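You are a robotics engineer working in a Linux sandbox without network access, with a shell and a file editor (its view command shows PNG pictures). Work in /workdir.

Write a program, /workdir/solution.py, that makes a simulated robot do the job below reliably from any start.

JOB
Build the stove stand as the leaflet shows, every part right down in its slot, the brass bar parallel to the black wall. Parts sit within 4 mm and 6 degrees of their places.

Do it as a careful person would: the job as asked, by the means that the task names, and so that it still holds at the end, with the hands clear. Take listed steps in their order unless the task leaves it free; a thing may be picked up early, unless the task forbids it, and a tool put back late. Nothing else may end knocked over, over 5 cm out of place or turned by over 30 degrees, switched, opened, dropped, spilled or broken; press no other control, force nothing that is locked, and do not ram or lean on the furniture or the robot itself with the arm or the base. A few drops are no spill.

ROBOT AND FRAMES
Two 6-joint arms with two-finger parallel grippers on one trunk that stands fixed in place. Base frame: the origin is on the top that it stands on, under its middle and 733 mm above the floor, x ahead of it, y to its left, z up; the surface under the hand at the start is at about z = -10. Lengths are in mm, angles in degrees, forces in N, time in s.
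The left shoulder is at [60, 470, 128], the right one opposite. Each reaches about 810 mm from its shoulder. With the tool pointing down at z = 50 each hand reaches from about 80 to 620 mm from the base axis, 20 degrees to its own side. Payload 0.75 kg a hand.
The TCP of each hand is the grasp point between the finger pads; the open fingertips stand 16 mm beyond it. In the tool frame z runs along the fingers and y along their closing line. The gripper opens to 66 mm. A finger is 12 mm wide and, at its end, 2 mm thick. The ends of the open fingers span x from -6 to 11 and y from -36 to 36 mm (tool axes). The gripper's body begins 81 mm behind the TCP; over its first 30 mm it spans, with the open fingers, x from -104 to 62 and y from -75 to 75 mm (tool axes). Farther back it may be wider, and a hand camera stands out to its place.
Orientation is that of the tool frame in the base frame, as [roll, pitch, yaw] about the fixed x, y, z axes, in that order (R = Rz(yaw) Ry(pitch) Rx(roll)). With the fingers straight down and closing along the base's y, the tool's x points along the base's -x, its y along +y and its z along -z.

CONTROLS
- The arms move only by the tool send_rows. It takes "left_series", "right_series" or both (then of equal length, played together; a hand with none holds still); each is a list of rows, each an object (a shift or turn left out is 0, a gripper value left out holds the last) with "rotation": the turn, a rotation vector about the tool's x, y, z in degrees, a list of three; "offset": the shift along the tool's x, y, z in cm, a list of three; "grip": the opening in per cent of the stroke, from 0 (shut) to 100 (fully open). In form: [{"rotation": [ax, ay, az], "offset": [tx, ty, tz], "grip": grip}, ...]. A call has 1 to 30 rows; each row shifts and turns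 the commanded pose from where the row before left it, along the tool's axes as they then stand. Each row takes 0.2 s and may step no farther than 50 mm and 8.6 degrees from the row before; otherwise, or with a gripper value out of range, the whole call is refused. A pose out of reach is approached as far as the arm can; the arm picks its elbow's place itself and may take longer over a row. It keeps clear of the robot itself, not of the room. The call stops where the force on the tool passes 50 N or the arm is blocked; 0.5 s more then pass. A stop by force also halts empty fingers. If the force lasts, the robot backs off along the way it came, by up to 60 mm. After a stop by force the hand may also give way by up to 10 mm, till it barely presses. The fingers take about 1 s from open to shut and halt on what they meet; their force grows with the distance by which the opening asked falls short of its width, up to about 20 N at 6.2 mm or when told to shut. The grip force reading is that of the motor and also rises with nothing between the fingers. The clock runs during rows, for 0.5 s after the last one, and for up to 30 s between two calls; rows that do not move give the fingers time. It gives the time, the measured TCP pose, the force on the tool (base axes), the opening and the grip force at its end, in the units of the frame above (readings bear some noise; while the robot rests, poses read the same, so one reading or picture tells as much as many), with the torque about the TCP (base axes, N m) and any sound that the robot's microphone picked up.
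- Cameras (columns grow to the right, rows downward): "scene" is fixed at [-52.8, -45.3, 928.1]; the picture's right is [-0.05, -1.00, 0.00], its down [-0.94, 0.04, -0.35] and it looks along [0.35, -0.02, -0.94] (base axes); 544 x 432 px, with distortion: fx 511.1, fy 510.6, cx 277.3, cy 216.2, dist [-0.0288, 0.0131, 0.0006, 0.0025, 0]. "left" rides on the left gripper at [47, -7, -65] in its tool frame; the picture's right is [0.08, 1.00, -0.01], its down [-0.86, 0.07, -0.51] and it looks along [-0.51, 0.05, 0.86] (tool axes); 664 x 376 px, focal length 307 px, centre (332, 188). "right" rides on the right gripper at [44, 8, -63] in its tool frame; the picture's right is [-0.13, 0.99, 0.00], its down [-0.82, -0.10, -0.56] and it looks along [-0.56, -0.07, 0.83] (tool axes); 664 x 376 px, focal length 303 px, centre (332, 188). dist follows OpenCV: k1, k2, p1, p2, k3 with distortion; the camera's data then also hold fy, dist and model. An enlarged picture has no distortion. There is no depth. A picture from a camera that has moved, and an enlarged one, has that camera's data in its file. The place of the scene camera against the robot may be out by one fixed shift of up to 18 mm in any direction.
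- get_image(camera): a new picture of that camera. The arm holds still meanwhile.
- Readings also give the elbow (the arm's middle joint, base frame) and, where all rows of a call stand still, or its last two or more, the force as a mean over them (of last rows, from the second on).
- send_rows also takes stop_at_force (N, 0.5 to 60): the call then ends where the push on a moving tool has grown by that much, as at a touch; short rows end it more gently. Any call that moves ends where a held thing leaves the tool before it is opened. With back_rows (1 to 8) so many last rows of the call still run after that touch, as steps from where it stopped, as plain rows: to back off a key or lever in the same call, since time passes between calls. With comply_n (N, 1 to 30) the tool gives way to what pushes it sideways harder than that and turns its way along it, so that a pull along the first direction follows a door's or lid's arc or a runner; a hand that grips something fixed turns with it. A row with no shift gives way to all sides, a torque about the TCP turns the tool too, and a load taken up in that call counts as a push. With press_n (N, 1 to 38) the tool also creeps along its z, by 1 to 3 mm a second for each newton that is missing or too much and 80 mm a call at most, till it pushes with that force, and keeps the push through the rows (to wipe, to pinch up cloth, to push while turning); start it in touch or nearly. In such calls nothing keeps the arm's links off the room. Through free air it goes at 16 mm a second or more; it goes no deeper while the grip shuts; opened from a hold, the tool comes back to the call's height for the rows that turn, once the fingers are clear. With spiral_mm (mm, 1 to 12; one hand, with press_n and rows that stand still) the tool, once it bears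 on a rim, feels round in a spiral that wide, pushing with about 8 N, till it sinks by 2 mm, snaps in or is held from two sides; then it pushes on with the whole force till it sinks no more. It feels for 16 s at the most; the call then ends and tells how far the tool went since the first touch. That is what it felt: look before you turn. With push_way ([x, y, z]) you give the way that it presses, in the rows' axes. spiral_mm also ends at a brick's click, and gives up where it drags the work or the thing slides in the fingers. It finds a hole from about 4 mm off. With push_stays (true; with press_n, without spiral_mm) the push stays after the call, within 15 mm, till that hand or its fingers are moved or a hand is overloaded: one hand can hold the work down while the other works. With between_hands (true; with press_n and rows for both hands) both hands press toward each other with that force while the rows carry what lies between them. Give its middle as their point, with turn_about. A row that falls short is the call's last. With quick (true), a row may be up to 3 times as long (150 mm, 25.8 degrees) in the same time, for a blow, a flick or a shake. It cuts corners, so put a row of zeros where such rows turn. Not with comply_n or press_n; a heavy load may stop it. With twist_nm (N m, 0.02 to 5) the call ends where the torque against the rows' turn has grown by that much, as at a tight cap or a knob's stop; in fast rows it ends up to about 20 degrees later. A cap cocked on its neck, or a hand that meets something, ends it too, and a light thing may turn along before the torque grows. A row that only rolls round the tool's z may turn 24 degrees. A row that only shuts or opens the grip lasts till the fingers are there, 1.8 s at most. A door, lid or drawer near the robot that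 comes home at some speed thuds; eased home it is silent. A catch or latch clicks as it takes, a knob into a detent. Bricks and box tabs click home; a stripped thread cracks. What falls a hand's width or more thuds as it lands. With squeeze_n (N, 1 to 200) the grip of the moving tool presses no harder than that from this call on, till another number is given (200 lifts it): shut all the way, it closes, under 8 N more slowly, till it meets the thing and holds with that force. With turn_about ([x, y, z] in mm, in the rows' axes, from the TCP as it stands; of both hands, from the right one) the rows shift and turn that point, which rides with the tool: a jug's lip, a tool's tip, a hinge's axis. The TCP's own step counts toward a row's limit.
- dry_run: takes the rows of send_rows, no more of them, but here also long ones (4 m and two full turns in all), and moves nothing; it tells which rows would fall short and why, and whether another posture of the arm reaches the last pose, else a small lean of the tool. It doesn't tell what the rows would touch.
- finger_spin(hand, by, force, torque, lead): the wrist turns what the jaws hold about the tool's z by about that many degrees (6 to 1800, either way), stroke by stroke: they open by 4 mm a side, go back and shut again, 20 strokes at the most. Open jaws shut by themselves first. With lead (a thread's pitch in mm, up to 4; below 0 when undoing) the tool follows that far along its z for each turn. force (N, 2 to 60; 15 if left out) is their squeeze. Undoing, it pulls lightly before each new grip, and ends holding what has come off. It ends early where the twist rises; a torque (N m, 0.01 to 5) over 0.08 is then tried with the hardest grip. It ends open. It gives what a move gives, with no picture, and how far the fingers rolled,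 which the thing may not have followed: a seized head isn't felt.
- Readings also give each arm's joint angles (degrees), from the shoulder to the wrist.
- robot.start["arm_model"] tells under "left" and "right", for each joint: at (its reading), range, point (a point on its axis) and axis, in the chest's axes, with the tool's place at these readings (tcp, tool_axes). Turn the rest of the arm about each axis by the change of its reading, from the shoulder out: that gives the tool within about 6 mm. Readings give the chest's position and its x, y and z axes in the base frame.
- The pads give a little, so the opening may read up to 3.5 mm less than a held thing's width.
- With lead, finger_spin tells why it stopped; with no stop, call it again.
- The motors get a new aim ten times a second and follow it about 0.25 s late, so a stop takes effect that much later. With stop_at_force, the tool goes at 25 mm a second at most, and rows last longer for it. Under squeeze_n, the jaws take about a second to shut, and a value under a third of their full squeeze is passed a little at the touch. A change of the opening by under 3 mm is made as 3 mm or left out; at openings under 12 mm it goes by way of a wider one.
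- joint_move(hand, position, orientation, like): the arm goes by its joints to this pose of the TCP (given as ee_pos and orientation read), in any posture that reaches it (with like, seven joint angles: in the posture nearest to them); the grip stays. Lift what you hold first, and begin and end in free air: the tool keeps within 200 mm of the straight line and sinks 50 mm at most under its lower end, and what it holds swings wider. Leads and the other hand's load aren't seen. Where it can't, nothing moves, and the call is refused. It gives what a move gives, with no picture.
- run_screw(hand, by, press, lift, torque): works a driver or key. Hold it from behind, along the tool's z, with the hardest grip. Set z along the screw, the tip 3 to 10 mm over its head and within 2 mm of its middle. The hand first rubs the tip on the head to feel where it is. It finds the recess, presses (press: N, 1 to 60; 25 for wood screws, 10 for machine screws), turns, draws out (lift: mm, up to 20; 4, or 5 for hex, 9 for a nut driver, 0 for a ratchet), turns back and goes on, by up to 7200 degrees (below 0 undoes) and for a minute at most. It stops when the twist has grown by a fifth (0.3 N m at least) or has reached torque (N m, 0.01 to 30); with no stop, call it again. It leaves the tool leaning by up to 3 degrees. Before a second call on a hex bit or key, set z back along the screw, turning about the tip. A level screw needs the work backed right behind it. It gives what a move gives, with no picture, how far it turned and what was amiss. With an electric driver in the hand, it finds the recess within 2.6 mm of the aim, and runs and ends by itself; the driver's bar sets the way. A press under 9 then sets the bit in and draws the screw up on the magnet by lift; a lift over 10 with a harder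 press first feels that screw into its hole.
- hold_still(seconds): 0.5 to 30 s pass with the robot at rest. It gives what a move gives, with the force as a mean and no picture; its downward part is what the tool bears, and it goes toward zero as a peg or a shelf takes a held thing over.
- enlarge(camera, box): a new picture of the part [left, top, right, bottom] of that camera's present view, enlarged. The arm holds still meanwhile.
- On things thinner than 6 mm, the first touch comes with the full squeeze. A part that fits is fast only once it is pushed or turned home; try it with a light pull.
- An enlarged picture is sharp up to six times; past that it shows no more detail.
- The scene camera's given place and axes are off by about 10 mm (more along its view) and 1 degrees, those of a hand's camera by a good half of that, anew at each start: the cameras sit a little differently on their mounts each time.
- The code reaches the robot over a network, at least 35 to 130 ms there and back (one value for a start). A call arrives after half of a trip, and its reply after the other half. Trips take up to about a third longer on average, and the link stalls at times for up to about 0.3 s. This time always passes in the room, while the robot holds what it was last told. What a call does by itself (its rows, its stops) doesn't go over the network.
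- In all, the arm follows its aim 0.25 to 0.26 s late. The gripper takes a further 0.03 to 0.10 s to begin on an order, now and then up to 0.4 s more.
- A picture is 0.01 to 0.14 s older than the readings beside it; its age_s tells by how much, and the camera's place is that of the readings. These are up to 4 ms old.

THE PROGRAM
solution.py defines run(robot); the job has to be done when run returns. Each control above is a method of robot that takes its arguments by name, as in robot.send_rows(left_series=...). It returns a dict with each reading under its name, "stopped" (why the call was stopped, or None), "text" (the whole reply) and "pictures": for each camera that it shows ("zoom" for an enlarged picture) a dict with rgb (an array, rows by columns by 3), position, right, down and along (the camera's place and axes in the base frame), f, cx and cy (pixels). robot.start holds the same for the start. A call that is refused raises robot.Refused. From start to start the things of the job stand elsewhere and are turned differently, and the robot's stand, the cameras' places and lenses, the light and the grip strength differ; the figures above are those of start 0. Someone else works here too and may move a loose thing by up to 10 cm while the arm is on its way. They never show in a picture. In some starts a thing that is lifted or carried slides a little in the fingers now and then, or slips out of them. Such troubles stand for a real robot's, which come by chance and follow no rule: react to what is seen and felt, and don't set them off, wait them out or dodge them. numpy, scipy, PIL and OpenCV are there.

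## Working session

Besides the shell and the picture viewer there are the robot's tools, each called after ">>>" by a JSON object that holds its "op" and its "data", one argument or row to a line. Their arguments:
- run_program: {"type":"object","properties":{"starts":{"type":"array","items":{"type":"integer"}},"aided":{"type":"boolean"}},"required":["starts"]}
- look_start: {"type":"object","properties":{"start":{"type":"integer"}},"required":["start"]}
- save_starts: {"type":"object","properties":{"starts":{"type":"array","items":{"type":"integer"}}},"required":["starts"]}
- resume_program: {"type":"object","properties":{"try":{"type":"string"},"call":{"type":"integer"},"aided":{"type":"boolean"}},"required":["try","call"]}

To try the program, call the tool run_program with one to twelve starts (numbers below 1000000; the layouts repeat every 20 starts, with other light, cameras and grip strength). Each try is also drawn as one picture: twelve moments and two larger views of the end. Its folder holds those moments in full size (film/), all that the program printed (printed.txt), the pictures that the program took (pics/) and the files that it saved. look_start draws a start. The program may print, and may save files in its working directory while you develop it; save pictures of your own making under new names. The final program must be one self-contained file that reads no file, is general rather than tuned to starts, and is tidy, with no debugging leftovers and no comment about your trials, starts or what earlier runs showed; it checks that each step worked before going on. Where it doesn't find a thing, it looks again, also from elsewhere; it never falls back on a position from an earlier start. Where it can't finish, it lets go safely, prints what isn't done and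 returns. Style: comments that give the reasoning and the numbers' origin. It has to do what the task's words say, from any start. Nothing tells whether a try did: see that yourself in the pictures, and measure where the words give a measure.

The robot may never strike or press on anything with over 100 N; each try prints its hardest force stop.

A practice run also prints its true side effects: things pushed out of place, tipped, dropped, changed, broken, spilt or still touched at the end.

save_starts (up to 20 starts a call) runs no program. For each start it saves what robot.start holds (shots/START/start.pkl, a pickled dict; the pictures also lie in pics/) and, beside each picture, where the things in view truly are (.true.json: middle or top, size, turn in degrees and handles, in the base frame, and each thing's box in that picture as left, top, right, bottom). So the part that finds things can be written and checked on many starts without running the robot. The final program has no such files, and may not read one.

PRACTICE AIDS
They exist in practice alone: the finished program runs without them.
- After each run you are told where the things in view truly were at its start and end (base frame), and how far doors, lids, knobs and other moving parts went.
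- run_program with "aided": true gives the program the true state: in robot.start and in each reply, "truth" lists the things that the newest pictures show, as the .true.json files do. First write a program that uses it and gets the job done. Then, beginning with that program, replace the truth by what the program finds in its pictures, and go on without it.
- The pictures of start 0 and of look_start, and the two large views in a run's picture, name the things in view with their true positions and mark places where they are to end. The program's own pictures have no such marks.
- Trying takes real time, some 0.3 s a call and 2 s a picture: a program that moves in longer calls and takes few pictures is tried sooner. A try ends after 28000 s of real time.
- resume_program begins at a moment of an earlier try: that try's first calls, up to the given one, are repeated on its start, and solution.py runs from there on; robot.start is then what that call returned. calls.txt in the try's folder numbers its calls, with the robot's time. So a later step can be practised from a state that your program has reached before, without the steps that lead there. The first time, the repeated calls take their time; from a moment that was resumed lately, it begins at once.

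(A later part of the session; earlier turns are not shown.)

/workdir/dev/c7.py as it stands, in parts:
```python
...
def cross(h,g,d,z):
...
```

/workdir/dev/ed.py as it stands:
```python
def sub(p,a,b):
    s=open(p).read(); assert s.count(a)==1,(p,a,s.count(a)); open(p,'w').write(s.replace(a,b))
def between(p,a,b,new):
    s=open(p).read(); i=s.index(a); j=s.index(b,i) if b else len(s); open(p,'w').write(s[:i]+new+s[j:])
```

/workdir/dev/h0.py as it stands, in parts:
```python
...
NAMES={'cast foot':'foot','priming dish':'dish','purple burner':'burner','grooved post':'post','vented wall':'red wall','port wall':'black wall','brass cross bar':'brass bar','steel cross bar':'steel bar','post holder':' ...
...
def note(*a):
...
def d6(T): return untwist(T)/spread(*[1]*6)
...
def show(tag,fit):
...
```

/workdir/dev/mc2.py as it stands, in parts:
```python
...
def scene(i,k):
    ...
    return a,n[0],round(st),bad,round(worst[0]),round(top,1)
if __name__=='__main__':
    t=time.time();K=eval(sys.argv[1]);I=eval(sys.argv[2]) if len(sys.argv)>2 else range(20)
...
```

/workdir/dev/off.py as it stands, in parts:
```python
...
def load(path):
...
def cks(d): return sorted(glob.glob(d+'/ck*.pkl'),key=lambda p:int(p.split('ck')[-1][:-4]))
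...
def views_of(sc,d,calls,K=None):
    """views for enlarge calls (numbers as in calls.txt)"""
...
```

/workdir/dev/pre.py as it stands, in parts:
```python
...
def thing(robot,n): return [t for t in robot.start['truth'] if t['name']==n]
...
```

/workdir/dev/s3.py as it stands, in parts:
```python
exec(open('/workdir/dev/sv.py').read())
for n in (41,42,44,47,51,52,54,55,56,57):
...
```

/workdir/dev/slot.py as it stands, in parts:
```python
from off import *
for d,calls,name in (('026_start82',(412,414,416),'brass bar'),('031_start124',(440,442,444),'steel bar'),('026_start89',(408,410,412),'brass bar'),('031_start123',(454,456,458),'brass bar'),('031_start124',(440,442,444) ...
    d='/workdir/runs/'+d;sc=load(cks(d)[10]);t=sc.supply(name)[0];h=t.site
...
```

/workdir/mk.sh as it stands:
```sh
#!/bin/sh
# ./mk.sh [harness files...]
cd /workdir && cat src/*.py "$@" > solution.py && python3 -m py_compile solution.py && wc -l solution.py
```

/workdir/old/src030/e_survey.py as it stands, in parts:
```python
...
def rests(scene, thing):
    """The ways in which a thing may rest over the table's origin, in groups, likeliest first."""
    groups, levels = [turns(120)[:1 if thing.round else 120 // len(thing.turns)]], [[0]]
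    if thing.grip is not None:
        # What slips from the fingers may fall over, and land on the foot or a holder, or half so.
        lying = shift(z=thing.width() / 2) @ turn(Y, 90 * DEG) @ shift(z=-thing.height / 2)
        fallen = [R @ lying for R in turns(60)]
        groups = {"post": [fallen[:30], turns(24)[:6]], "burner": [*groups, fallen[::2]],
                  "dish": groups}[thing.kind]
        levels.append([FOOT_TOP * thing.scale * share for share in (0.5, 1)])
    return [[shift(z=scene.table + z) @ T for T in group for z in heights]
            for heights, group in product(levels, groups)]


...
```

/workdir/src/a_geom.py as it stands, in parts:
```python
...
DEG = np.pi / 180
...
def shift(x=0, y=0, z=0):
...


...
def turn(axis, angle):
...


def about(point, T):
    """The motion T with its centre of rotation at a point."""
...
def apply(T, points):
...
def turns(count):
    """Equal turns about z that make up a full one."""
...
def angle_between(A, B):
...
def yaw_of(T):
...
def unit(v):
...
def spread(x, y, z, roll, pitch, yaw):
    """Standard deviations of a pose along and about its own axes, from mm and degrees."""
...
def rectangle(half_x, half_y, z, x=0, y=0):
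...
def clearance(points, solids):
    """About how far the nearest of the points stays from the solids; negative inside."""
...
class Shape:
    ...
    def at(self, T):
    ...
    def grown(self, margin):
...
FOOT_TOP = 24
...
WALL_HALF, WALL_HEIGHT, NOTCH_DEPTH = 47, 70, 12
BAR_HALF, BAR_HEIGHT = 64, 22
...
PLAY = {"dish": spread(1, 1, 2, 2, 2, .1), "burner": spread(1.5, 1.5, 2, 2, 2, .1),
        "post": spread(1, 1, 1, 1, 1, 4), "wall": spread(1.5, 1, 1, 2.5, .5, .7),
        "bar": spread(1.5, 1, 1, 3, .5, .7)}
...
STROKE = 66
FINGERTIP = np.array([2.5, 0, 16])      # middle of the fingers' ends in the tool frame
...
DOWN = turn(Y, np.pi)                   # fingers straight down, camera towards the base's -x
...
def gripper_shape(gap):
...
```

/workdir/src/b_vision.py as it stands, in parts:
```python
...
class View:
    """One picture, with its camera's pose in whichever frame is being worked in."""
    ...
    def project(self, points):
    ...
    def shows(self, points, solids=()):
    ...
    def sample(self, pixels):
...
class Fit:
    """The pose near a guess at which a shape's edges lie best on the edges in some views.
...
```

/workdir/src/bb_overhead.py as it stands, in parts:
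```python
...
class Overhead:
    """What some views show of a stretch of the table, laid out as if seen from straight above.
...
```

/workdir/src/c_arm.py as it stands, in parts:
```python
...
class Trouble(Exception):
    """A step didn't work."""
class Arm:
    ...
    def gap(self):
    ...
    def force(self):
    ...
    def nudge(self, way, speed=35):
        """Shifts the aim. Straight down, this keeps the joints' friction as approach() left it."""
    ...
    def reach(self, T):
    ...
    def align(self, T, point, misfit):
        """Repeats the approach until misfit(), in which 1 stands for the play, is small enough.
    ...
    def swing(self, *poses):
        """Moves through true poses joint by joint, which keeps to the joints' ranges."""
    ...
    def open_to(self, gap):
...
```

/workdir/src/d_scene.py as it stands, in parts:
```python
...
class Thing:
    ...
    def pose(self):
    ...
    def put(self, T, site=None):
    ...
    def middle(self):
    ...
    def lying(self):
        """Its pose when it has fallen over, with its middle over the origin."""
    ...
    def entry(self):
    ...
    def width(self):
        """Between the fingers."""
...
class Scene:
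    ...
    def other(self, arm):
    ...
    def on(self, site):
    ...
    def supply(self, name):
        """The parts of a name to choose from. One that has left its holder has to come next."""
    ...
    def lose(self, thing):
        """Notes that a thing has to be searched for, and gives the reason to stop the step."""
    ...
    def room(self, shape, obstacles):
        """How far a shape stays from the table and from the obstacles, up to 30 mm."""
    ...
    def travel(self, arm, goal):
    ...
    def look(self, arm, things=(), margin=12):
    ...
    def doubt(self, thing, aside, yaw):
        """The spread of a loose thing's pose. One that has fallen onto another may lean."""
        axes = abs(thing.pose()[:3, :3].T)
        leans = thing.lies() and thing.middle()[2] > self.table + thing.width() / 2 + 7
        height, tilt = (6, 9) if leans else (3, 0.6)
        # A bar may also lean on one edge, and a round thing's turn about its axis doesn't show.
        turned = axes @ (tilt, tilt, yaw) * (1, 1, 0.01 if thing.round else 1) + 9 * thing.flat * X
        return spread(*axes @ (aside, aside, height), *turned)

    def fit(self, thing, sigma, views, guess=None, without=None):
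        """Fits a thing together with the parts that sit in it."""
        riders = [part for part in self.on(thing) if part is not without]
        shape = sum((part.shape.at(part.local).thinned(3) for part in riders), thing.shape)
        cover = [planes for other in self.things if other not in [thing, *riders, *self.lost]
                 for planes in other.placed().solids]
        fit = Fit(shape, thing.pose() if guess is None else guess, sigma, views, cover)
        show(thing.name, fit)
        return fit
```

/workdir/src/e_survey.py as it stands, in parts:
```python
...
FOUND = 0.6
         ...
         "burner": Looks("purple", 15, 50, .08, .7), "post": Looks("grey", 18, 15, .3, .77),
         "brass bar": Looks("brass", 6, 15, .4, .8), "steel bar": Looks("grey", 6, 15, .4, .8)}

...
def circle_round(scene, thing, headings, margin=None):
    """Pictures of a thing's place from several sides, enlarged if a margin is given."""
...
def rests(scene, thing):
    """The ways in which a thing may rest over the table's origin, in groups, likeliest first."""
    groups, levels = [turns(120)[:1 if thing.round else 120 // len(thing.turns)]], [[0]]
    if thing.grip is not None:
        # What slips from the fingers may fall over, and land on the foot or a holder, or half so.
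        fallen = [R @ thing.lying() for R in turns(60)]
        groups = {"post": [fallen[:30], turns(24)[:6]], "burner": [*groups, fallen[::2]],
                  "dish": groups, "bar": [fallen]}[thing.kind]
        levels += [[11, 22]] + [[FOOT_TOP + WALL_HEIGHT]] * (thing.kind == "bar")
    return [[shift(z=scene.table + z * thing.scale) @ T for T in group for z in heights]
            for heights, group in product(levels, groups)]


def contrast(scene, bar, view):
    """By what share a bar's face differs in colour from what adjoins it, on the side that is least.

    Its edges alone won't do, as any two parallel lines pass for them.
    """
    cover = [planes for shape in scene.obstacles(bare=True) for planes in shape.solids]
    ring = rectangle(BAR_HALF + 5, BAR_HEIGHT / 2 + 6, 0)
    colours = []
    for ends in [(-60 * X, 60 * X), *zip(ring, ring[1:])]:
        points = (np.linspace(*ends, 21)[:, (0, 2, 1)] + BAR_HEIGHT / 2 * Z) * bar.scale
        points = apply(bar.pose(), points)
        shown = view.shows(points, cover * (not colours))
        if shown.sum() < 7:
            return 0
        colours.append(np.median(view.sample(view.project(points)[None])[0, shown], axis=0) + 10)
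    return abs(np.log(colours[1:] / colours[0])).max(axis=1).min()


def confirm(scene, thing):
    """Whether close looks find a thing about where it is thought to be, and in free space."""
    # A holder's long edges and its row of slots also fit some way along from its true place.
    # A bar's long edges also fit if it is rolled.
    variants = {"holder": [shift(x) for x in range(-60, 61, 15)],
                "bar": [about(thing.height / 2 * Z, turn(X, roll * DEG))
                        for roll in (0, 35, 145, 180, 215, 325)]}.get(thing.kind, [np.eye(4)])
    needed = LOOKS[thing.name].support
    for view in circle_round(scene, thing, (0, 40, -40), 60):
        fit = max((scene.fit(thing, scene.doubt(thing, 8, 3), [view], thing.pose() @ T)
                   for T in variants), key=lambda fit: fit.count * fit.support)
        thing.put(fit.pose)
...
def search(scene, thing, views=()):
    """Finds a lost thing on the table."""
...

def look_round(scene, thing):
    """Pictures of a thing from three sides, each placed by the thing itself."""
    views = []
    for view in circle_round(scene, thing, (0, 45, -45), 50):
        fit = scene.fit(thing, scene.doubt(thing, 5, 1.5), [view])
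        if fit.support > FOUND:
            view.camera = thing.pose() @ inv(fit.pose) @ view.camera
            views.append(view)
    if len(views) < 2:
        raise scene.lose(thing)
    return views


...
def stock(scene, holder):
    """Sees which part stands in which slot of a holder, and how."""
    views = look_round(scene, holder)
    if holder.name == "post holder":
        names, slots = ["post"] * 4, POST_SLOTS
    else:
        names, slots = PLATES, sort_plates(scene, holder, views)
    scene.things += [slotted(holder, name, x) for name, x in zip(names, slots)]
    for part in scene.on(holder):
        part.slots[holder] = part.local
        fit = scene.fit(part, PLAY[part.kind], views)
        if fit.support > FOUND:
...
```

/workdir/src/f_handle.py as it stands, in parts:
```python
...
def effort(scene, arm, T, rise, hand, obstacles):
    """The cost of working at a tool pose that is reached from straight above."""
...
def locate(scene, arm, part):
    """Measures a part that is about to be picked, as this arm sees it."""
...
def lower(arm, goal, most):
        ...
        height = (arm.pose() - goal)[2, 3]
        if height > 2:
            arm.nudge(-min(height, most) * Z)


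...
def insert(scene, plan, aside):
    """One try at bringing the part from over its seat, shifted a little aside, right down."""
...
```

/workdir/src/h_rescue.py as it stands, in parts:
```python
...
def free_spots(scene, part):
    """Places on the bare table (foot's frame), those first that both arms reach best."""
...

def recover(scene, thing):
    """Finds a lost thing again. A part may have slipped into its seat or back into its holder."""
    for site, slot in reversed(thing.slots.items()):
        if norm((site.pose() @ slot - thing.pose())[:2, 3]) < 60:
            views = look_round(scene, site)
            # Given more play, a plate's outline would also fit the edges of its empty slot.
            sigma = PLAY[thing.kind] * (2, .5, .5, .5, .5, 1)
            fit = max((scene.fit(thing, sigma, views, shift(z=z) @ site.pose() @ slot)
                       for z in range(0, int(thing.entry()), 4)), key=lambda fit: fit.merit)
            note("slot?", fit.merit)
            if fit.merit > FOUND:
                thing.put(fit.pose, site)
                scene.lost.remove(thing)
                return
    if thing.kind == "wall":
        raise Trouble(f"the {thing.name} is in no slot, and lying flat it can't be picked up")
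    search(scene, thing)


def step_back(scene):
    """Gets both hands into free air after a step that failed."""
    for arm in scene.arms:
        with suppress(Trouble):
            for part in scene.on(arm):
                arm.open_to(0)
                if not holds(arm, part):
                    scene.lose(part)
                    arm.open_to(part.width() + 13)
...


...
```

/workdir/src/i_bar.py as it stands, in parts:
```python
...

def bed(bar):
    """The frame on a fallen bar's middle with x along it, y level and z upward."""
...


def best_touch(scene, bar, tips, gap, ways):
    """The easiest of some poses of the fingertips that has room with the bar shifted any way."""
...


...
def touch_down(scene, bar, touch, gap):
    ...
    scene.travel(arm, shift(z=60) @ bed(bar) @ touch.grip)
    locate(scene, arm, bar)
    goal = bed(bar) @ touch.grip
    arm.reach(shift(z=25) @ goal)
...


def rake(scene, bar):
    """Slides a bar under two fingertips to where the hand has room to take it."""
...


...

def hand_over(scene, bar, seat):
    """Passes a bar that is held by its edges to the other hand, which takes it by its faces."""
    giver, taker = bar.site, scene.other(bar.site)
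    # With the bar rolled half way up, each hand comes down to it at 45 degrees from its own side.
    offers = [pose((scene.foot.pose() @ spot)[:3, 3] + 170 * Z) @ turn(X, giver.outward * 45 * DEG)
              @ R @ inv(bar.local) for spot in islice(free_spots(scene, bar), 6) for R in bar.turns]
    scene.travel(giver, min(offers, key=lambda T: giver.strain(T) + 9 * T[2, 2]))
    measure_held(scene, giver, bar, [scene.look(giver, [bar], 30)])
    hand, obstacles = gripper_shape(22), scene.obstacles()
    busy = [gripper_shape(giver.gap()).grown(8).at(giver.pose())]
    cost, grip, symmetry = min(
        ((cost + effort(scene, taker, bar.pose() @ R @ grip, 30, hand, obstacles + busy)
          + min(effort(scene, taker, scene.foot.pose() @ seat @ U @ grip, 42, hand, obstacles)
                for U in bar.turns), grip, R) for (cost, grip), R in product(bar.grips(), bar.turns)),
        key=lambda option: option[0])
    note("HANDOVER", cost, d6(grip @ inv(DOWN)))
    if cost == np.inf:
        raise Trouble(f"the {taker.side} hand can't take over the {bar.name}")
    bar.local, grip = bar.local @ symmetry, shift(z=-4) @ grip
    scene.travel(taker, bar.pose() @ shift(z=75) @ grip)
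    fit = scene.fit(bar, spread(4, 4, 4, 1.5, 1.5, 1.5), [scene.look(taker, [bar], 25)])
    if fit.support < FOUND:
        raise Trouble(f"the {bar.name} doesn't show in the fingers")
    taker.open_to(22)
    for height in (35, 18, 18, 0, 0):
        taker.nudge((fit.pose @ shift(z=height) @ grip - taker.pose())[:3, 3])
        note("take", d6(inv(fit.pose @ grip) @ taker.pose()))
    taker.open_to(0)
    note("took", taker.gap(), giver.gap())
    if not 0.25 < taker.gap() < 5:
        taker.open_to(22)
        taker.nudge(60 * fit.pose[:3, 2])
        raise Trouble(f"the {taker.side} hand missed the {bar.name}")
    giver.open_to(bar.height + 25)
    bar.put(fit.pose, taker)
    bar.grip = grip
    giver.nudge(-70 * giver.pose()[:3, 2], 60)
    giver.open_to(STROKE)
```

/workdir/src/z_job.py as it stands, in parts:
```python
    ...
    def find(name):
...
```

View /workdir/runs/032_start62/film.png

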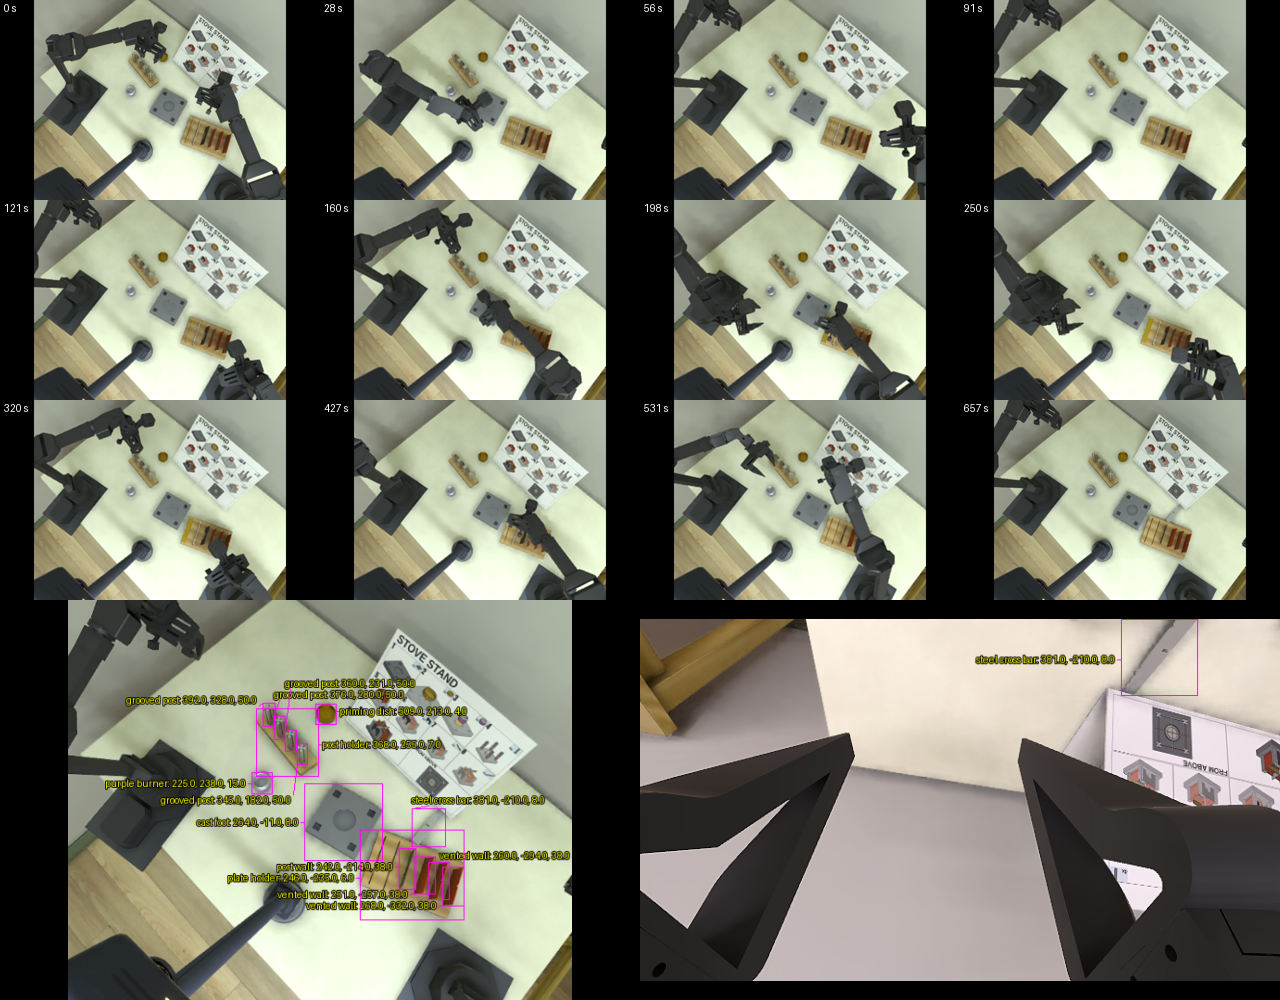

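```bash
cd /workdir && sed -n '305,310p' runs/032_start62/calls.txt | cut -c1-260; python3 - <<'E'
import glob,re,numpy as np
F=[]
for f in glob.glob('/workdir/runs/03[01]_*/log.txt'):
    z=[float(l.rsplit('[',1)[1].strip(' ]\n').split()[2]) for l in open(f) if 'ENTRY' in l and 'True' in l];F.append((round(np.median(z),1),max(z)))
print(F)
E
cp old/src030/e_survey.py src/e_survey.py && python3 - <<'E'
import sys;sys.path.insert(0,'/workdir/dev')
from ed import *
sub('src/e_survey.py','''        lying = shift(z=thing.width() / 2) @ turn(Y, 90 * DEG) @ shift(z=-thing.height / 2)
        fallen = [R @ lying for R in turns(60)]
''','''        fallen = [R @ thing.lying() for R in turns(60)]
''')
sub('src/e_survey.py','''    for part in scene.on(holder):
        fit = scene.fit(part, PLAY[part.kind], views)''','''    for part in scene.on(holder):
        part.slots[holder] = part.local
        fit = scene.fit(part, PLAY[part.kind], views)''')
sub('src/e_survey.py','def look_round(scene, thing):','def look_round(scene, thing, headings=(0, 45, -45), margin=50):')
sub('src/e_survey.py','circle_round(scene, thing, (0, 45, -45), 50)','circle_round(scene, thing, headings, margin)')
between('src/d_scene.py','        # A bar may also lean on one edge','    def fit(self','''        return spread(*axes @ (aside, aside, height),
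                      *axes @ (tilt, tilt, yaw) * (1, 1, 0.01 if thing.round else 1))

''')
between('src/h_rescue.py','def recover(','def step_back','''def recover(scene, thing):
    """Finds a lost thing again. A part may have slipped into its seat or back into its holder."""
    def way(site):
        return norm((site.pose() @ thing.slots[site] - thing.pose())[:2, 3])

    sites = [site for site in sorted(thing.slots, key=way) if thing.flat or way(site) < 60]
    for headings, site in product([(0, 45, -45)] + [(20, 80, -70)] * thing.flat, sites):
        site.put(shift(*site.pose()[:2, 3], scene.table) @ turn(Z, yaw_of(site.pose())))
        views = look_round(scene, site, headings, 120 if thing.kind == "bar" else 50)
        # Given more play, a plate's outline would also fit the edges of its empty slot.
        sigma, home = PLAY[thing.kind] * (2, .5, .5, .5, .5, 1), site.pose() @ thing.slots[site]
        fits = [scene.fit(thing, sigma, views, shift(z=z) @ home)
                for z in range(0, int(thing.entry()), 4)]
        if thing.kind == "bar":
            fits += fallen_bars(scene, thing, site, views)
        fit = max(fits, key=lambda fit: fit.merit)
        note("slot?", [round(float(fit.merit), 2) for fit in fits], d6(inv(home) @ fit.pose))
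        if fit.merit > FOUND:
            thing.put(fit.pose, site if fit.pose[2, 2] > np.cos(15 * DEG) else None)
            scene.lost.remove(thing)
            return
    if thing.flat:
        raise Trouble(f"the {thing.name} is nowhere that it could be picked up from")
    search(scene, thing)


''')
sub('src/i_bar.py','def bed(bar):','''def contrast(bar, T, view, cover):
    """By what share the colour of a bar's face at T differs from that beyond its least clear side."""
    ring = rectangle(BAR_HALF + 5, BAR_HEIGHT / 2 + 6, 0)
    colours = []
    for ends in [(-60 * X, 60 * X), *zip(ring, ring[1:])]:
        points = apply(T, (np.linspace(*ends, 21)[:, (0, 2, 1)] + BAR_HEIGHT / 2 * Z) * bar.scale)
        shown = view.shows(points, () if colours else cover)
        if shown.sum() < 7:
            return 0
        colours.append(np.median(view.sample(view.project(points)[None])[0, shown], axis=0) + 10)
    return abs(np.log(colours[1:] / colours[0])).max(axis=1).min()


def fallen_bars(scene, bar, site, views):
    """Fits of a bar that lies on the table, on a holder, on the stand, or half on them.

    Any two parallel lines pass for its long edges, so its face has to stand out all round as well.
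    """
    obstacles = scene.obstacles(bare=True)
    cover = [planes for shape in obstacles for planes in shape.solids]
    overhead = Overhead(views, site.middle()[:2], (260, 260), cover)
    rolls = [about(bar.height / 2 * Z, turn(X, roll * DEG)) for roll in (0, 35, 145, 180, 215, 325)]
    for level in (0, 11, 22, FOOT_TOP + WALL_HEIGHT):
        rest = shift(z=scene.table + level * bar.scale) @ bar.lying()
        for score, guess in overhead.find(bar.shape, [R @ rest for R in turns(60)], count=4):
            fit = max((Fit(bar.shape, guess @ R, spread(6, 4, 4, 10, 3, 6), views, cover)
                       for R in rolls), key=lambda fit: fit.count * fit.support ** 2)
            note("candidate", bar.name, score, apply(fit.pose, bar.height / 2 * Z), np.arcsin(fit.pose[2, ::2][:2]) / DEG, fit.support, fit.count, scene.room(bar.shape.at(fit.pose), obstacles), np.round([contrast(bar, fit.pose, view, cover) for view in views], 2))
            if (scene.room(bar.shape.at(fit.pose), obstacles) > -3
                    and max(contrast(bar, fit.pose, view, cover) for view in views) > 0.12):
                show(bar.name + " fallen", fit)
                yield fit


def bed(bar):''')
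between('src/i_bar.py','    locate(scene, arm, bar)\n','def rake(','''    # The looks from afar have told its height and lean; this one tells which edge has the teeth.
    views, flip = [scene.look(arm, [bar], 20)], about(bar.height / 2 * Z, turn(X, np.pi))
    fit = max((Fit(bar.shape, T, spread(4, 2, 4, 2, 1.5, 1), views)
               for T in (bar.pose(), bar.pose() @ flip)), key=lambda fit: fit.merit)
    show("near", fit)
    if fit.support < 0.45:
        raise scene.lose(bar)
    bar.put(fit.pose)
    goal = bed(bar) @ touch.grip
    arm.reach(shift(z=25) @ goal)
    arm.align(shift(z=25) @ goal, FINGERTIP, lambda: norm((arm.pose() - goal)[:2, 3]) / 2)
    before = arm.force()[2]
    for _ in range(12):     # the arm presses with up to 3 N per mm
        if arm.force()[2] < before + 7:
            arm.nudge(-np.clip((arm.pose() - goal)[2, 3], 2.5, 8) * Z)
    note("touch", d6(inv(goal) @ arm.pose()), arm.force())


''')
between('src/i_bar.py','def hand_over(',None,'''def hand_over(scene, bar, seat):
    """Passes a bar that is held by its edges to the other hand, which takes it by its faces."""
    giver, taker = bar.site, scene.other(bar.site)
    hand, obstacles, options = gripper_shape(22), scene.obstacles(), []
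    grips = [(cost + min(effort(scene, taker, scene.foot.pose() @ seat @ R @ grip, 42, hand, obstacles)
                         for R in bar.turns), shift(z=-4) @ grip) for cost, grip in bar.grips()]
    for spot in islice(free_spots(scene, bar), 0, 20, 3):
        # With the bar rolled half way up, each hand comes down to it at 45 degrees from its side.
        T = pose((scene.foot.pose() @ spot)[:3, 3] + 170 * Z) @ turn(X, giver.outward * 45 * DEG)
        offer = min((T @ R @ inv(bar.local) for R in bar.turns), key=lambda tool: tool[2, 2])
        around = obstacles + [hand.grown(8).at(offer)]
        options += [(cost + effort(scene, giver, offer, 30, hand, obstacles)
                     + effort(scene, taker, T @ R @ grip, 50, hand, around), offer, T @ R, grip)
                    for (cost, grip), R in product(grips, bar.turns) if cost < np.inf]
    cost, offer, meeting, grip = min(options, key=lambda option: option[0], default=[np.inf] * 4)
    if cost == np.inf:
        raise Trouble(f"the {taker.side} hand can't take over the {bar.name}")
    note("HANDOVER", cost, meeting[:3, 3], d6(grip @ inv(DOWN)))
    for arm, T in [(taker, meeting @ shift(z=90) @ grip), (giver, offer)] * 2:
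        if norm((arm.pose() - T)[:3, 3]) > 30:      # one may have had to make way for the other
            scene.travel(arm, T)
    fit = scene.fit(bar, spread(4, 4, 4, 1.5, 1.5, 4), [scene.look(taker, [bar], 25)],
                    min((bar.pose() @ R for R in bar.turns), key=lambda T: angle_between(T, meeting)))
    if fit.support < FOUND or norm((fit.pose @ grip - taker.pose())[:3, 3]) > 130:
        raise Trouble(f"the {bar.name} doesn't show in the fingers")
    taker.open_to(22)
    taker.swing(fit.pose @ shift(z=60) @ grip)
    for height in (35, 18, 18, 0, 0):
        taker.nudge((fit.pose @ shift(z=height) @ grip - taker.pose())[:3, 3])
        note("take", d6(inv(fit.pose @ grip) @ taker.pose()))
    taker.open_to(0)
    note("took", taker.gap(), giver.gap())
    if 0.25 < taker.gap() < 5:
        bar.put(fit.pose, taker)
        bar.grip = grip
    free = scene.other(bar.site)
    free.open_to(bar.height + 25)
    free.nudge(-70 * free.pose()[:3, 2], 60)
    free.open_to(STROKE)
    if free is taker:
        raise Trouble(f"the {taker.side} hand missed the {bar.name}")
''')
sub('src/f_handle.py','''        if height > 2:
''','''        if height > 2 and arm.force()[2] < 20:
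''')
E
./mk.sh dev/h0.py; cat > dev/port.py <<'E'
from off import *
def check(sc,t,vs,h):
    h.put(shift(*h.pose()[:2, 3], sc.table) @ turn(Z, yaw_of(h.pose())));ok=[]
    for v in vs:
        f=sc.fit(h,sc.doubt(h,5,1.5),[v]);v.camera=h.pose()@inv(f.pose)@v.camera
        if f.support>.6: ok.append(v)
    L=[];S.note=lambda *a:L.append(a);t0=time.time()
    fs=list(fallen_bars(sc,t,h,ok));print(t.name,len(ok),round(time.time()-t0),'table',round(sc.table),[round(float(f.merit),2) for f in fs])
    for a in L:
        if a[5]>.68 or max(a[-1])>.12 and a[5]>.55: print('  ',*[round(float(x),2) if np.isscalar(x) else x for x in a[2:]])
if __name__=='__main__':
  for d,calls,name in (('026_start89',(408,410,412),'brass bar'),('031_start123',(454,456,458),'brass bar'),('026_start82',(412,414,416),'brass bar'),('031_start124',(440,442,444),'steel bar')):
    print(d);d='/workdir/runs/'+d;sc=load(cks(d)[10+(name[0]=='s')]);t=sc.supply(name)[0];sc.lose(t)
    check(sc,t,views_of(sc,d,calls,1),sc.things[1])
  for d,k in (('027_start63',0),('027_start64',0),('027_start70',1)):
    print(d);d='/workdir/runs/'+d;sc=load(cks(d)[1+k]);vs,tr=pickle.load(open(sorted(glob.glob(d+'/drop*.pkl'))[k],'rb'));vs=[View(*v) for v in vs]
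    t=sc.lost[0];print([x['centre'] for x in tr if NAMES.get(x.get('name'))==t.name]);check(sc,t,vs,sc.things[1])
E
cd dev; python3 port.py
```

```text
305 593.4 s send_rows
306 594.5 s send_rows
307 594.6 s enlarge
308 598.7 s send_rows
309 599.5 s joint_move
310 600.5 s send_rows
[(np.float64(2.0), 2.9), (np.float64(2.7), 6.6), (np.float64(1.9), 4.1), (np.float64(1.9), 2.8), (np.float64(1.9), 7.2), (np.float64(1.6), 4.4), (np.float64(2.0), 7.0), (np.float64(1.8), 3.6), (np.float64(2.0), 3.9), (np.float64(2.3), 5.2), (np.float64(2.2), 8.4), (np.float64(2.0), 9.0), (np.float64(1.7), 3.5), (np.float64(2.4), 4.0), (np.float64(2.0), 10.9), (np.float64(2.3), 6.1), (np.float64(2.0), 2.9), (np.float64(2.2), 6.4), (np.float64(2.2), 3.7), (np.float64(1.9), 10.3), (np.float64(2.1), 5.9), (np.float64(1.8), 3.2), (np.float64(1.8), 2.6), (np.float64(2.3), 4.2)]
2227 solution.py
026_start89
brass bar 3 10 table 1 [0.84, 0.82, 0.25, 0.32]
   0.48 [234.78 -90.11   1.35] [ 0.05 -5.17] 0.89 718.0 -2.19 [0.   1.43 1.55]
   0.23 [ 163.7  -418.71    0.26] [  0.92 -55.52] 0.87 204.0 -11.07 [0 0 0]
   0.34 [234.78 -90.16   1.31] [ 0.09 -3.55] 0.9 669.0 -1.98 [0.   1.43 1.54]
   0.29 [460.06 -97.36  18.02] [ 0.52 81.27] 0.85 227.0 5.92 [0 0 0]
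   0.38 [ 279.13 -144.11   15.91] [ -0.07 -17.84] 0.99 358.0 -8.12 [0 0 0]
   0.38 [ 317.12 -331.78   18.53] [-0.32 -7.39] 0.83 526.0 -4.0 [0 0 0]
   0.35 [ 354.94 -273.11   18.03] [ 0.24 -3.59] 0.98 236.0 -3.76 [0 0 0]
   0.24 [ 439.76 -208.55   92.09] [ 3.4  80.89] 0.89 272.0 30.0 [0. 0. 0.]
031_start123
brass bar 3 12 table -1 [0.56, 0.51, 0.54, 0.46]
   0.28 [ 161.45 -424.23    5.88] [ 5.61 -7.58] 0.7 206.0 -2.45 [0 0 0]
   0.28 [ 297.15 -113.49   -2.52] [ -0.9  -31.44] 0.95 520.0 -9.77 [0.   0.   0.75]
   0.26 [ 108.08 -371.46    1.09] [-1.09 -2.33] 0.68 270.0 -1.23 [0.   0.02 0.  ]
   0.22 [ 192.24 -216.81   17.87] [-0.19  7.14] 0.89 286.0 -4.51 [0 0 0]
   0.24 [ 161.07 -423.38   12.  ] [12.38 -7.33] 0.7 204.0 -3.76 [0 0 0]
   0.22 [ 291.09 -134.59   13.7 ] [ -0.04 -29.47] 0.99 499.0 -9.99 [0 0 0]
   0.2 [ 322.79 -119.48    6.69] [-1.47 27.7 ] 0.63 389.0 -0.61 [0.45 0.36 0.25]
   0.42 [ 239.68 -339.47   18.93] [ 0.23 -5.32] 0.95 526.0 -3.15 [0 0 0]
   0.39 [ 289.49 -136.75   22.28] [ -2.03 -12.79] 0.81 662.0 -1.94 [0.04 0.01 0.02]
   0.36 [ 304.69 -300.64   17.02] [ 0.64 -6.01] 1.0 364.0 -5.65 [0 0 0]
026_start82
brass bar 3 11 table -2 [0.45, 0.27]
   0.3 [ 103.37 -372.81   -1.32] [-0.65  0.53] 0.78 250.0 -1.18 [0 0 0]
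   0.19 [ 501.75 -263.     -5.37] [-3.17 67.38] 0.7 176.0 -17.5 [0 0 0]
   0.29 [ 156.1  -425.79    6.15] [ 6.8  -4.83] 0.68 217.0 -1.45 [0 0 0]
   0.26 [ 103.37 -372.8    -1.07] [-0.85 -1.09] 0.76 234.0 -1.26 [0 0 0]
   0.4 [ 279.76 -339.87   16.16] [ 0.59 -8.84] 0.9 564.0 -5.47 [0 0 0]
   0.37 [ 220.9  -134.96   13.48] [ -0.06 -23.88] 0.99 347.0 -10.18 [0 0 0]
   0.37 [ 318.52 -271.48   13.43] [  0.56 -17.68] 0.96 325.0 -9.92 [0 0 0]
   0.25 [ 451.75 -268.38  102.69] [-4.87 70.21] 0.69 148.0 30.0 [0 0 0]
031_start124
steel bar 3 12 table -7 []
   0.32 [ 476.45 -139.6     0.92] [-0.18 60.63] 0.73 518.0 -1.65 [0.   0.03 0.02]
   0.32 [ 459.1  -201.06    0.15] [-8.59 43.17] 0.71 674.0 -9.38 [0.04 0.02 0.02]
   0.29 [487.93 -91.2    2.74] [ -0.6  -42.86] 0.73 487.0 1.42 [0.   0.03 0.  ]
   0.42 [ 352.67 -152.73    4.8 ] [ -0.35 -35.9 ] 0.99 400.0 -9.29 [0 0 0]
   0.35 [ 335.76 -274.13   12.99] [-0.03 14.19] 0.99 225.0 -1.85 [0.09 0.08 0.02]
   0.27 [ 445.13 -234.79   84.83] [-4.38 79.16] 0.82 304.0 30.0 [0. 0. 0.]
   0.25 [ 214.87 -100.18   79.56] [-5.47 69.33] 0.73 226.0 30.0 [0 0 0]
027_start63
[[269.0, -178.0, 19.0]]
steel bar 3 9 table 0 [0.89]
   0.28 [  99.17 -359.44   13.76] [-1.05 79.06] 0.83 250.0 1.73 [0.   0.   0.01]
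   0.3 [ 121.84 -361.73   25.32] [  0.2  -79.17] 0.81 242.0 14.23 [0.   0.   0.05]
   0.26 [490.8  -66.11   7.42] [ 0.1  56.09] 0.68 614.0 -2.34 [0.05 0.04 0.  ]
   0.21 [220.4  -20.78   7.91] [-1.45 39.01] 0.73 559.0 -1.4 [0.   0.   0.01]
   0.47 [ 271.71 -173.44   21.44] [-0.07 -0.6 ] 0.9 796.0 0.1 [0.26 0.17 0.25]
   0.4 [ 230.88 -341.86   19.87] [5.96 3.04] 0.84 189.0 -7.83 [0 0 0]
   0.34 [ 315.62 -307.14   17.24] [  1.68 -42.77] 0.77 374.0 -1.07 [0 0 0]
   0.29 [  95.91 -374.92   97.1 ] [-1.02 79.5 ] 0.88 232.0 30.0 [0. 0. 0.]
027_start64
[[370.0, -73.0, -7.0]]
brass bar 3 11 table -7 []
   0.51 [371.   -70.08  -6.45] [  0.43 -14.96] 0.95 900.0 -4.03 [1.45 1.21 1.37]
   0.29 [ 113.46 -369.19   -6.9 ] [4.   3.21] 0.79 213.0 -6.12 [0 0 0]
   0.46 [371.01 -70.09  -6.45] [  0.45 -15.68] 0.95 855.0 -4.16 [1.45 1.22 1.37]
   0.3 [ 116.71 -358.6    12.07] [-0.53 30.24] 0.76 187.0 12.0 [0 0 0]
   0.29 [481.35 -99.25  -3.87] [  2.47 -63.73] 0.69 499.0 -9.48 [0. 0. 0.]
   0.41 [ 349.48 -154.53    7.65] [ 2.2  -8.79] 0.85 524.0 -9.31 [0 0 0]
   0.38 [ 232.65 -305.96   15.6 ] [ -1.48 -31.84] 0.94 205.0 -4.25 [0.   0.01 0.  ]
   0.36 [370.96 -70.15  -6.25] [  0.41 -16.03] 0.95 854.0 -3.99 [1.45 1.21 1.37]
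   0.35 [ 243.09 -157.57    8.4 ] [ -1.45 -29.52] 0.69 598.0 -0.82 [0.01 0.01 0.02]
   0.33 [ 325.51 -156.85   77.05] [ 0.09 -5.01] 0.68 580.0 30.0 [0.04 0.12 0.03]
   0.32 [ 507.52 -202.28   80.84] [ -1.03 -53.93] 0.71 486.0 30.0 [0. 0. 0.]
027_start70
[[163.0, -125.0, -4.0]]
brass bar 3 11 table -3 [0.56]
   0.49 [ 162.15 -132.65   -4.4 ] [ 0.31 -5.66] 0.99 905.0 -3.52 [1.05 1.12 1.22]
   0.33 [ 195.82 -130.7    -4.63] [ 0.06 -6.89] 0.7 650.0 -3.71 [0.42 0.5  0.41]
   0.26 [ -61.98 -367.29   -9.78] [  0.56 -76.77] 0.92 314.0 -16.84 [0 0 0]
   0.4 [ 162.14 -132.61   -4.39] [ 0.28 -6.12] 0.99 860.0 -3.56 [1.05 1.12 1.22]
   0.3 [ 195.69 -219.02   13.23] [-0.16 -7.91] 0.98 516.0 -3.87 [0 0 0]
   0.27 [295.41 -95.62  -0.66] [ 0.92 -7.18] 0.9 561.0 -3.44 [0.01 0.   0.02]
   0.47 [ 147.97 -171.92   13.83] [0.14 0.49] 0.88 721.0 -2.01 [0 0 0]
   0.42 [ 196.09 -288.57   14.01] [ -2.3 -13.5] 0.9 245.0 -6.11 [0.   0.08 0.  ]
   0.38 [  81.69 -219.57   12.22] [  0.18 -14.76] 1.0 463.0 -5.99 [0 0 0]
   0.36 [ 195.66 -218.93   13.4 ] [ 0.01 -8.01] 0.97 545.0 -3.58 [0 0 0]
   0.32 [ 133.41 -189.64   66.1 ] [-0.75 27.24] 0.63 478.0 30.0 [0.06 0.14 0.02]
```

```bash
cd /workdir && python3 - <<'E'
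import sys;sys.path.insert(0,'/workdir/dev')
from ed import *
between('src/i_bar.py','    obstacles = scene.obstacles(bare=True)\n','def best_touch','''    cover = [planes for shape in scene.obstacles(bare=True) for planes in shape.solids]
    overhead, middle = Overhead(views, site.middle()[:2], (260, 260), cover), bar.height / 2 * Z
    for level in (0, 11, 22, FOOT_TOP + WALL_HEIGHT):
        rest = shift(z=scene.table + level * bar.scale) @ bar.lying()
        places = overhead.find(bar.shape, [R @ rest for R in turns(60)], count=4)
        for (_, guess), roll in product(places, np.radians([0, 35, 145, 180, 215, 325])):
            guess = pose(abs(np.sin(roll)) * middle) @ guess @ about(middle, turn(X, roll))
            fit = Fit(bar.shape, guess, spread(6, 3, 4, 6, 3, 5), views, cover)
            axis = apply(fit.pose, middle + np.outer(range(-50, 51, 10), X))
            if (min(axis[:, 2].min() - scene.table, clearance(axis, cover)) > -4
                    and max(contrast(bar, fit.pose, view, cover) for view in views) > 0.12):
                note("candidate", bar.name, fit.merit, apply(fit.pose, middle), np.arcsin(fit.pose[2, ::2][:2]) / DEG, fit.support, fit.count, fit.pose[:3, 2], np.round([contrast(bar, fit.pose, view, cover) for view in views], 2))
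                show(bar.name + " fallen", fit)
                yield fit


def bed(bar):
    """The frame on a fallen bar's middle with x along it, y level and z upward."""
    along = bar.pose()[:3, 0]
    across = unit(np.cross(Z, along))
    return pose(bar.middle(), np.c_[along, across, np.cross(along, across)])


''')
sub('dev/port.py',"    for a in L:\n        if a[5]>.68 or max(a[-1])>.12 and a[5]>.55: print","    for a in sorted(L,key=lambda a:-a[2])[:4]:\n        print")
sub('dev/port.py',",[round(float(f.merit),2) for f in fs]","")
E
./mk.sh dev/h0.py; cd dev; python3 port.py
```

```text
2227 solution.py
026_start89
brass bar 3 10 table 1
   0.89 [234.78 -90.15   1.3 ] [ 0.09 -3.61] 0.89 669.0 [ 0.31 -0.95 -0.06] [0.   1.43 1.54]
   0.85 [234.64 -89.98   1.77] [0.11 0.91] 0.85 715.0 [-0.31  0.95  0.02] [0.   1.42 1.55]
   0.84 [234.78 -90.17   1.33] [ 0.09 -3.68] 0.89 659.0 [ 0.31 -0.95 -0.06] [0.   1.43 1.54]
   0.77 [234.71 -90.11   2.09] [-0.04  0.19] 0.83 693.0 [-0.31  0.95  0.  ] [0.   1.42 1.55]
031_start123
brass bar 3 11 table -1
   0.95 [ 297.13 -113.4     5.79] [ -0.33 -27.04] 0.96 484.0 [ 0.18  0.87 -0.45] [0.72 0.68 0.78]
   0.94 [ 296.8  -115.37    2.9 ] [-0.42  2.58] 0.95 307.0 [-0.2  -0.98  0.05] [0.58 0.51 0.79]
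   0.92 [ 296.87 -114.57    5.48] [ -0.11 -18.58] 0.96 355.0 [ 0.19  0.93 -0.32] [0.71 0.67 0.82]
   0.91 [ 296.92 -114.6     3.09] [-0.44 -7.72] 0.93 331.0 [ 0.2   0.97 -0.13] [0.62 0.58 0.85]
026_start82
brass bar 3 10 table -2
   0.73 [ 227.13 -133.55   23.34] [-0.65 32.78] 0.74 565.0 [ 0.18 -0.82  0.54] [0.09 0.2  0.2 ]
   0.67 [ 224.53 -134.22   24.17] [ -0.83 -33.72] 0.68 593.0 [-0.18  0.81 -0.56] [0.13 0.18 0.27]
   0.53 [256.35 -94.72  16.74] [  1.18 -51.95] 0.63 467.0 [-0.05  0.61 -0.79] [0.04 0.03 0.15]
   0.45 [ 321.67 -266.52   33.82] [  0.16 -51.2 ] 0.55 482.0 [ 0.61  0.14 -0.78] [0.14 0.05 0.09]
031_start124
steel bar 3 12 table -7
   0.71 [480.56 -80.07  11.25] [-0.43 40.13] 0.72 375.0 [-0.75  0.13  0.64] [0.   0.14 0.  ]
   0.68 [480.79 -79.27  11.18] [ -0.36 -40.11] 0.68 379.0 [ 0.75 -0.13 -0.64] [0.   0.15 0.  ]
   0.52 [482.05 -78.85   4.99] [ 0.37 16.89] 0.56 300.0 [-0.94  0.18  0.29] [0.   0.13 0.  ]
   0.52 [ 236.85 -254.12   13.3 ] [-2.44 -2.99] 0.52 426.0 [-0.82  0.57 -0.05] [0.16 0.12 0.17]
027_start63
[[269.0, -178.0, 19.0]]
steel bar 3 9 table 0
   0.9 [ 271.71 -173.68   21.35] [0.21 0.74] 0.9 553.0 [-0.13 -0.99  0.01] [0.26 0.19 0.24]
   0.89 [ 271.76 -173.44   21.43] [-0.03 -0.62] 0.9 792.0 [ 0.14  0.99 -0.01] [0.26 0.17 0.25]
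   0.73 [ 270.3 -174.9   28.7] [-0.08 35.66] 0.73 629.0 [0.11 0.8  0.58] [0.08 0.14 0.16]
   0.67 [220.34 -17.8   20.22] [-2.24 36.5 ] 0.71 409.0 [0.19 0.78 0.59] [0.   0.15 0.09]
027_start64
[[370.0, -73.0, -7.0]]
brass bar 3 10 table -7
   0.92 [370.61 -70.    -6.17] [ 0.15 -9.93] 0.93 805.0 [-0.61  0.78 -0.17] [1.45 1.23 1.37]
   0.91 [370.37 -70.86  -4.99] [-0.25  7.39] 0.92 793.0 [ 0.61 -0.78  0.13] [1.44 1.14 1.37]
   0.88 [370.32 -70.17  -5.71] [-0.04 -8.84] 0.93 834.0 [-0.61  0.78 -0.15] [1.45 1.18 1.37]
   0.88 [371.13 -69.9   -6.58] [  0.57 -18.13] 0.95 851.0 [ 0.59 -0.75 -0.31] [1.45 1.26 1.37]
027_start70
[[163.0, -125.0, -4.0]]
brass bar 3 12 table -3
   0.98 [ 162.15 -132.64   -4.4 ] [ 0.27 -5.38] 0.99 903.0 [-0.06  0.99 -0.09] [1.05 1.12 1.22]
   0.95 [ 162.25 -132.95   -4.35] [0.82 4.79] 0.96 729.0 [ 0.06 -0.99  0.08] [1.05 1.12 1.22]
   0.93 [ 162.19 -132.88   -3.6 ] [ 0.48 -7.65] 0.99 826.0 [-0.06  0.99 -0.13] [1.05 1.13 1.23]
   0.89 [ 162.12 -132.67   -5.25] [ 0.27 18.87] 0.94 714.0 [-0.05  0.94  0.32] [1.05 1.1  1.21]
```

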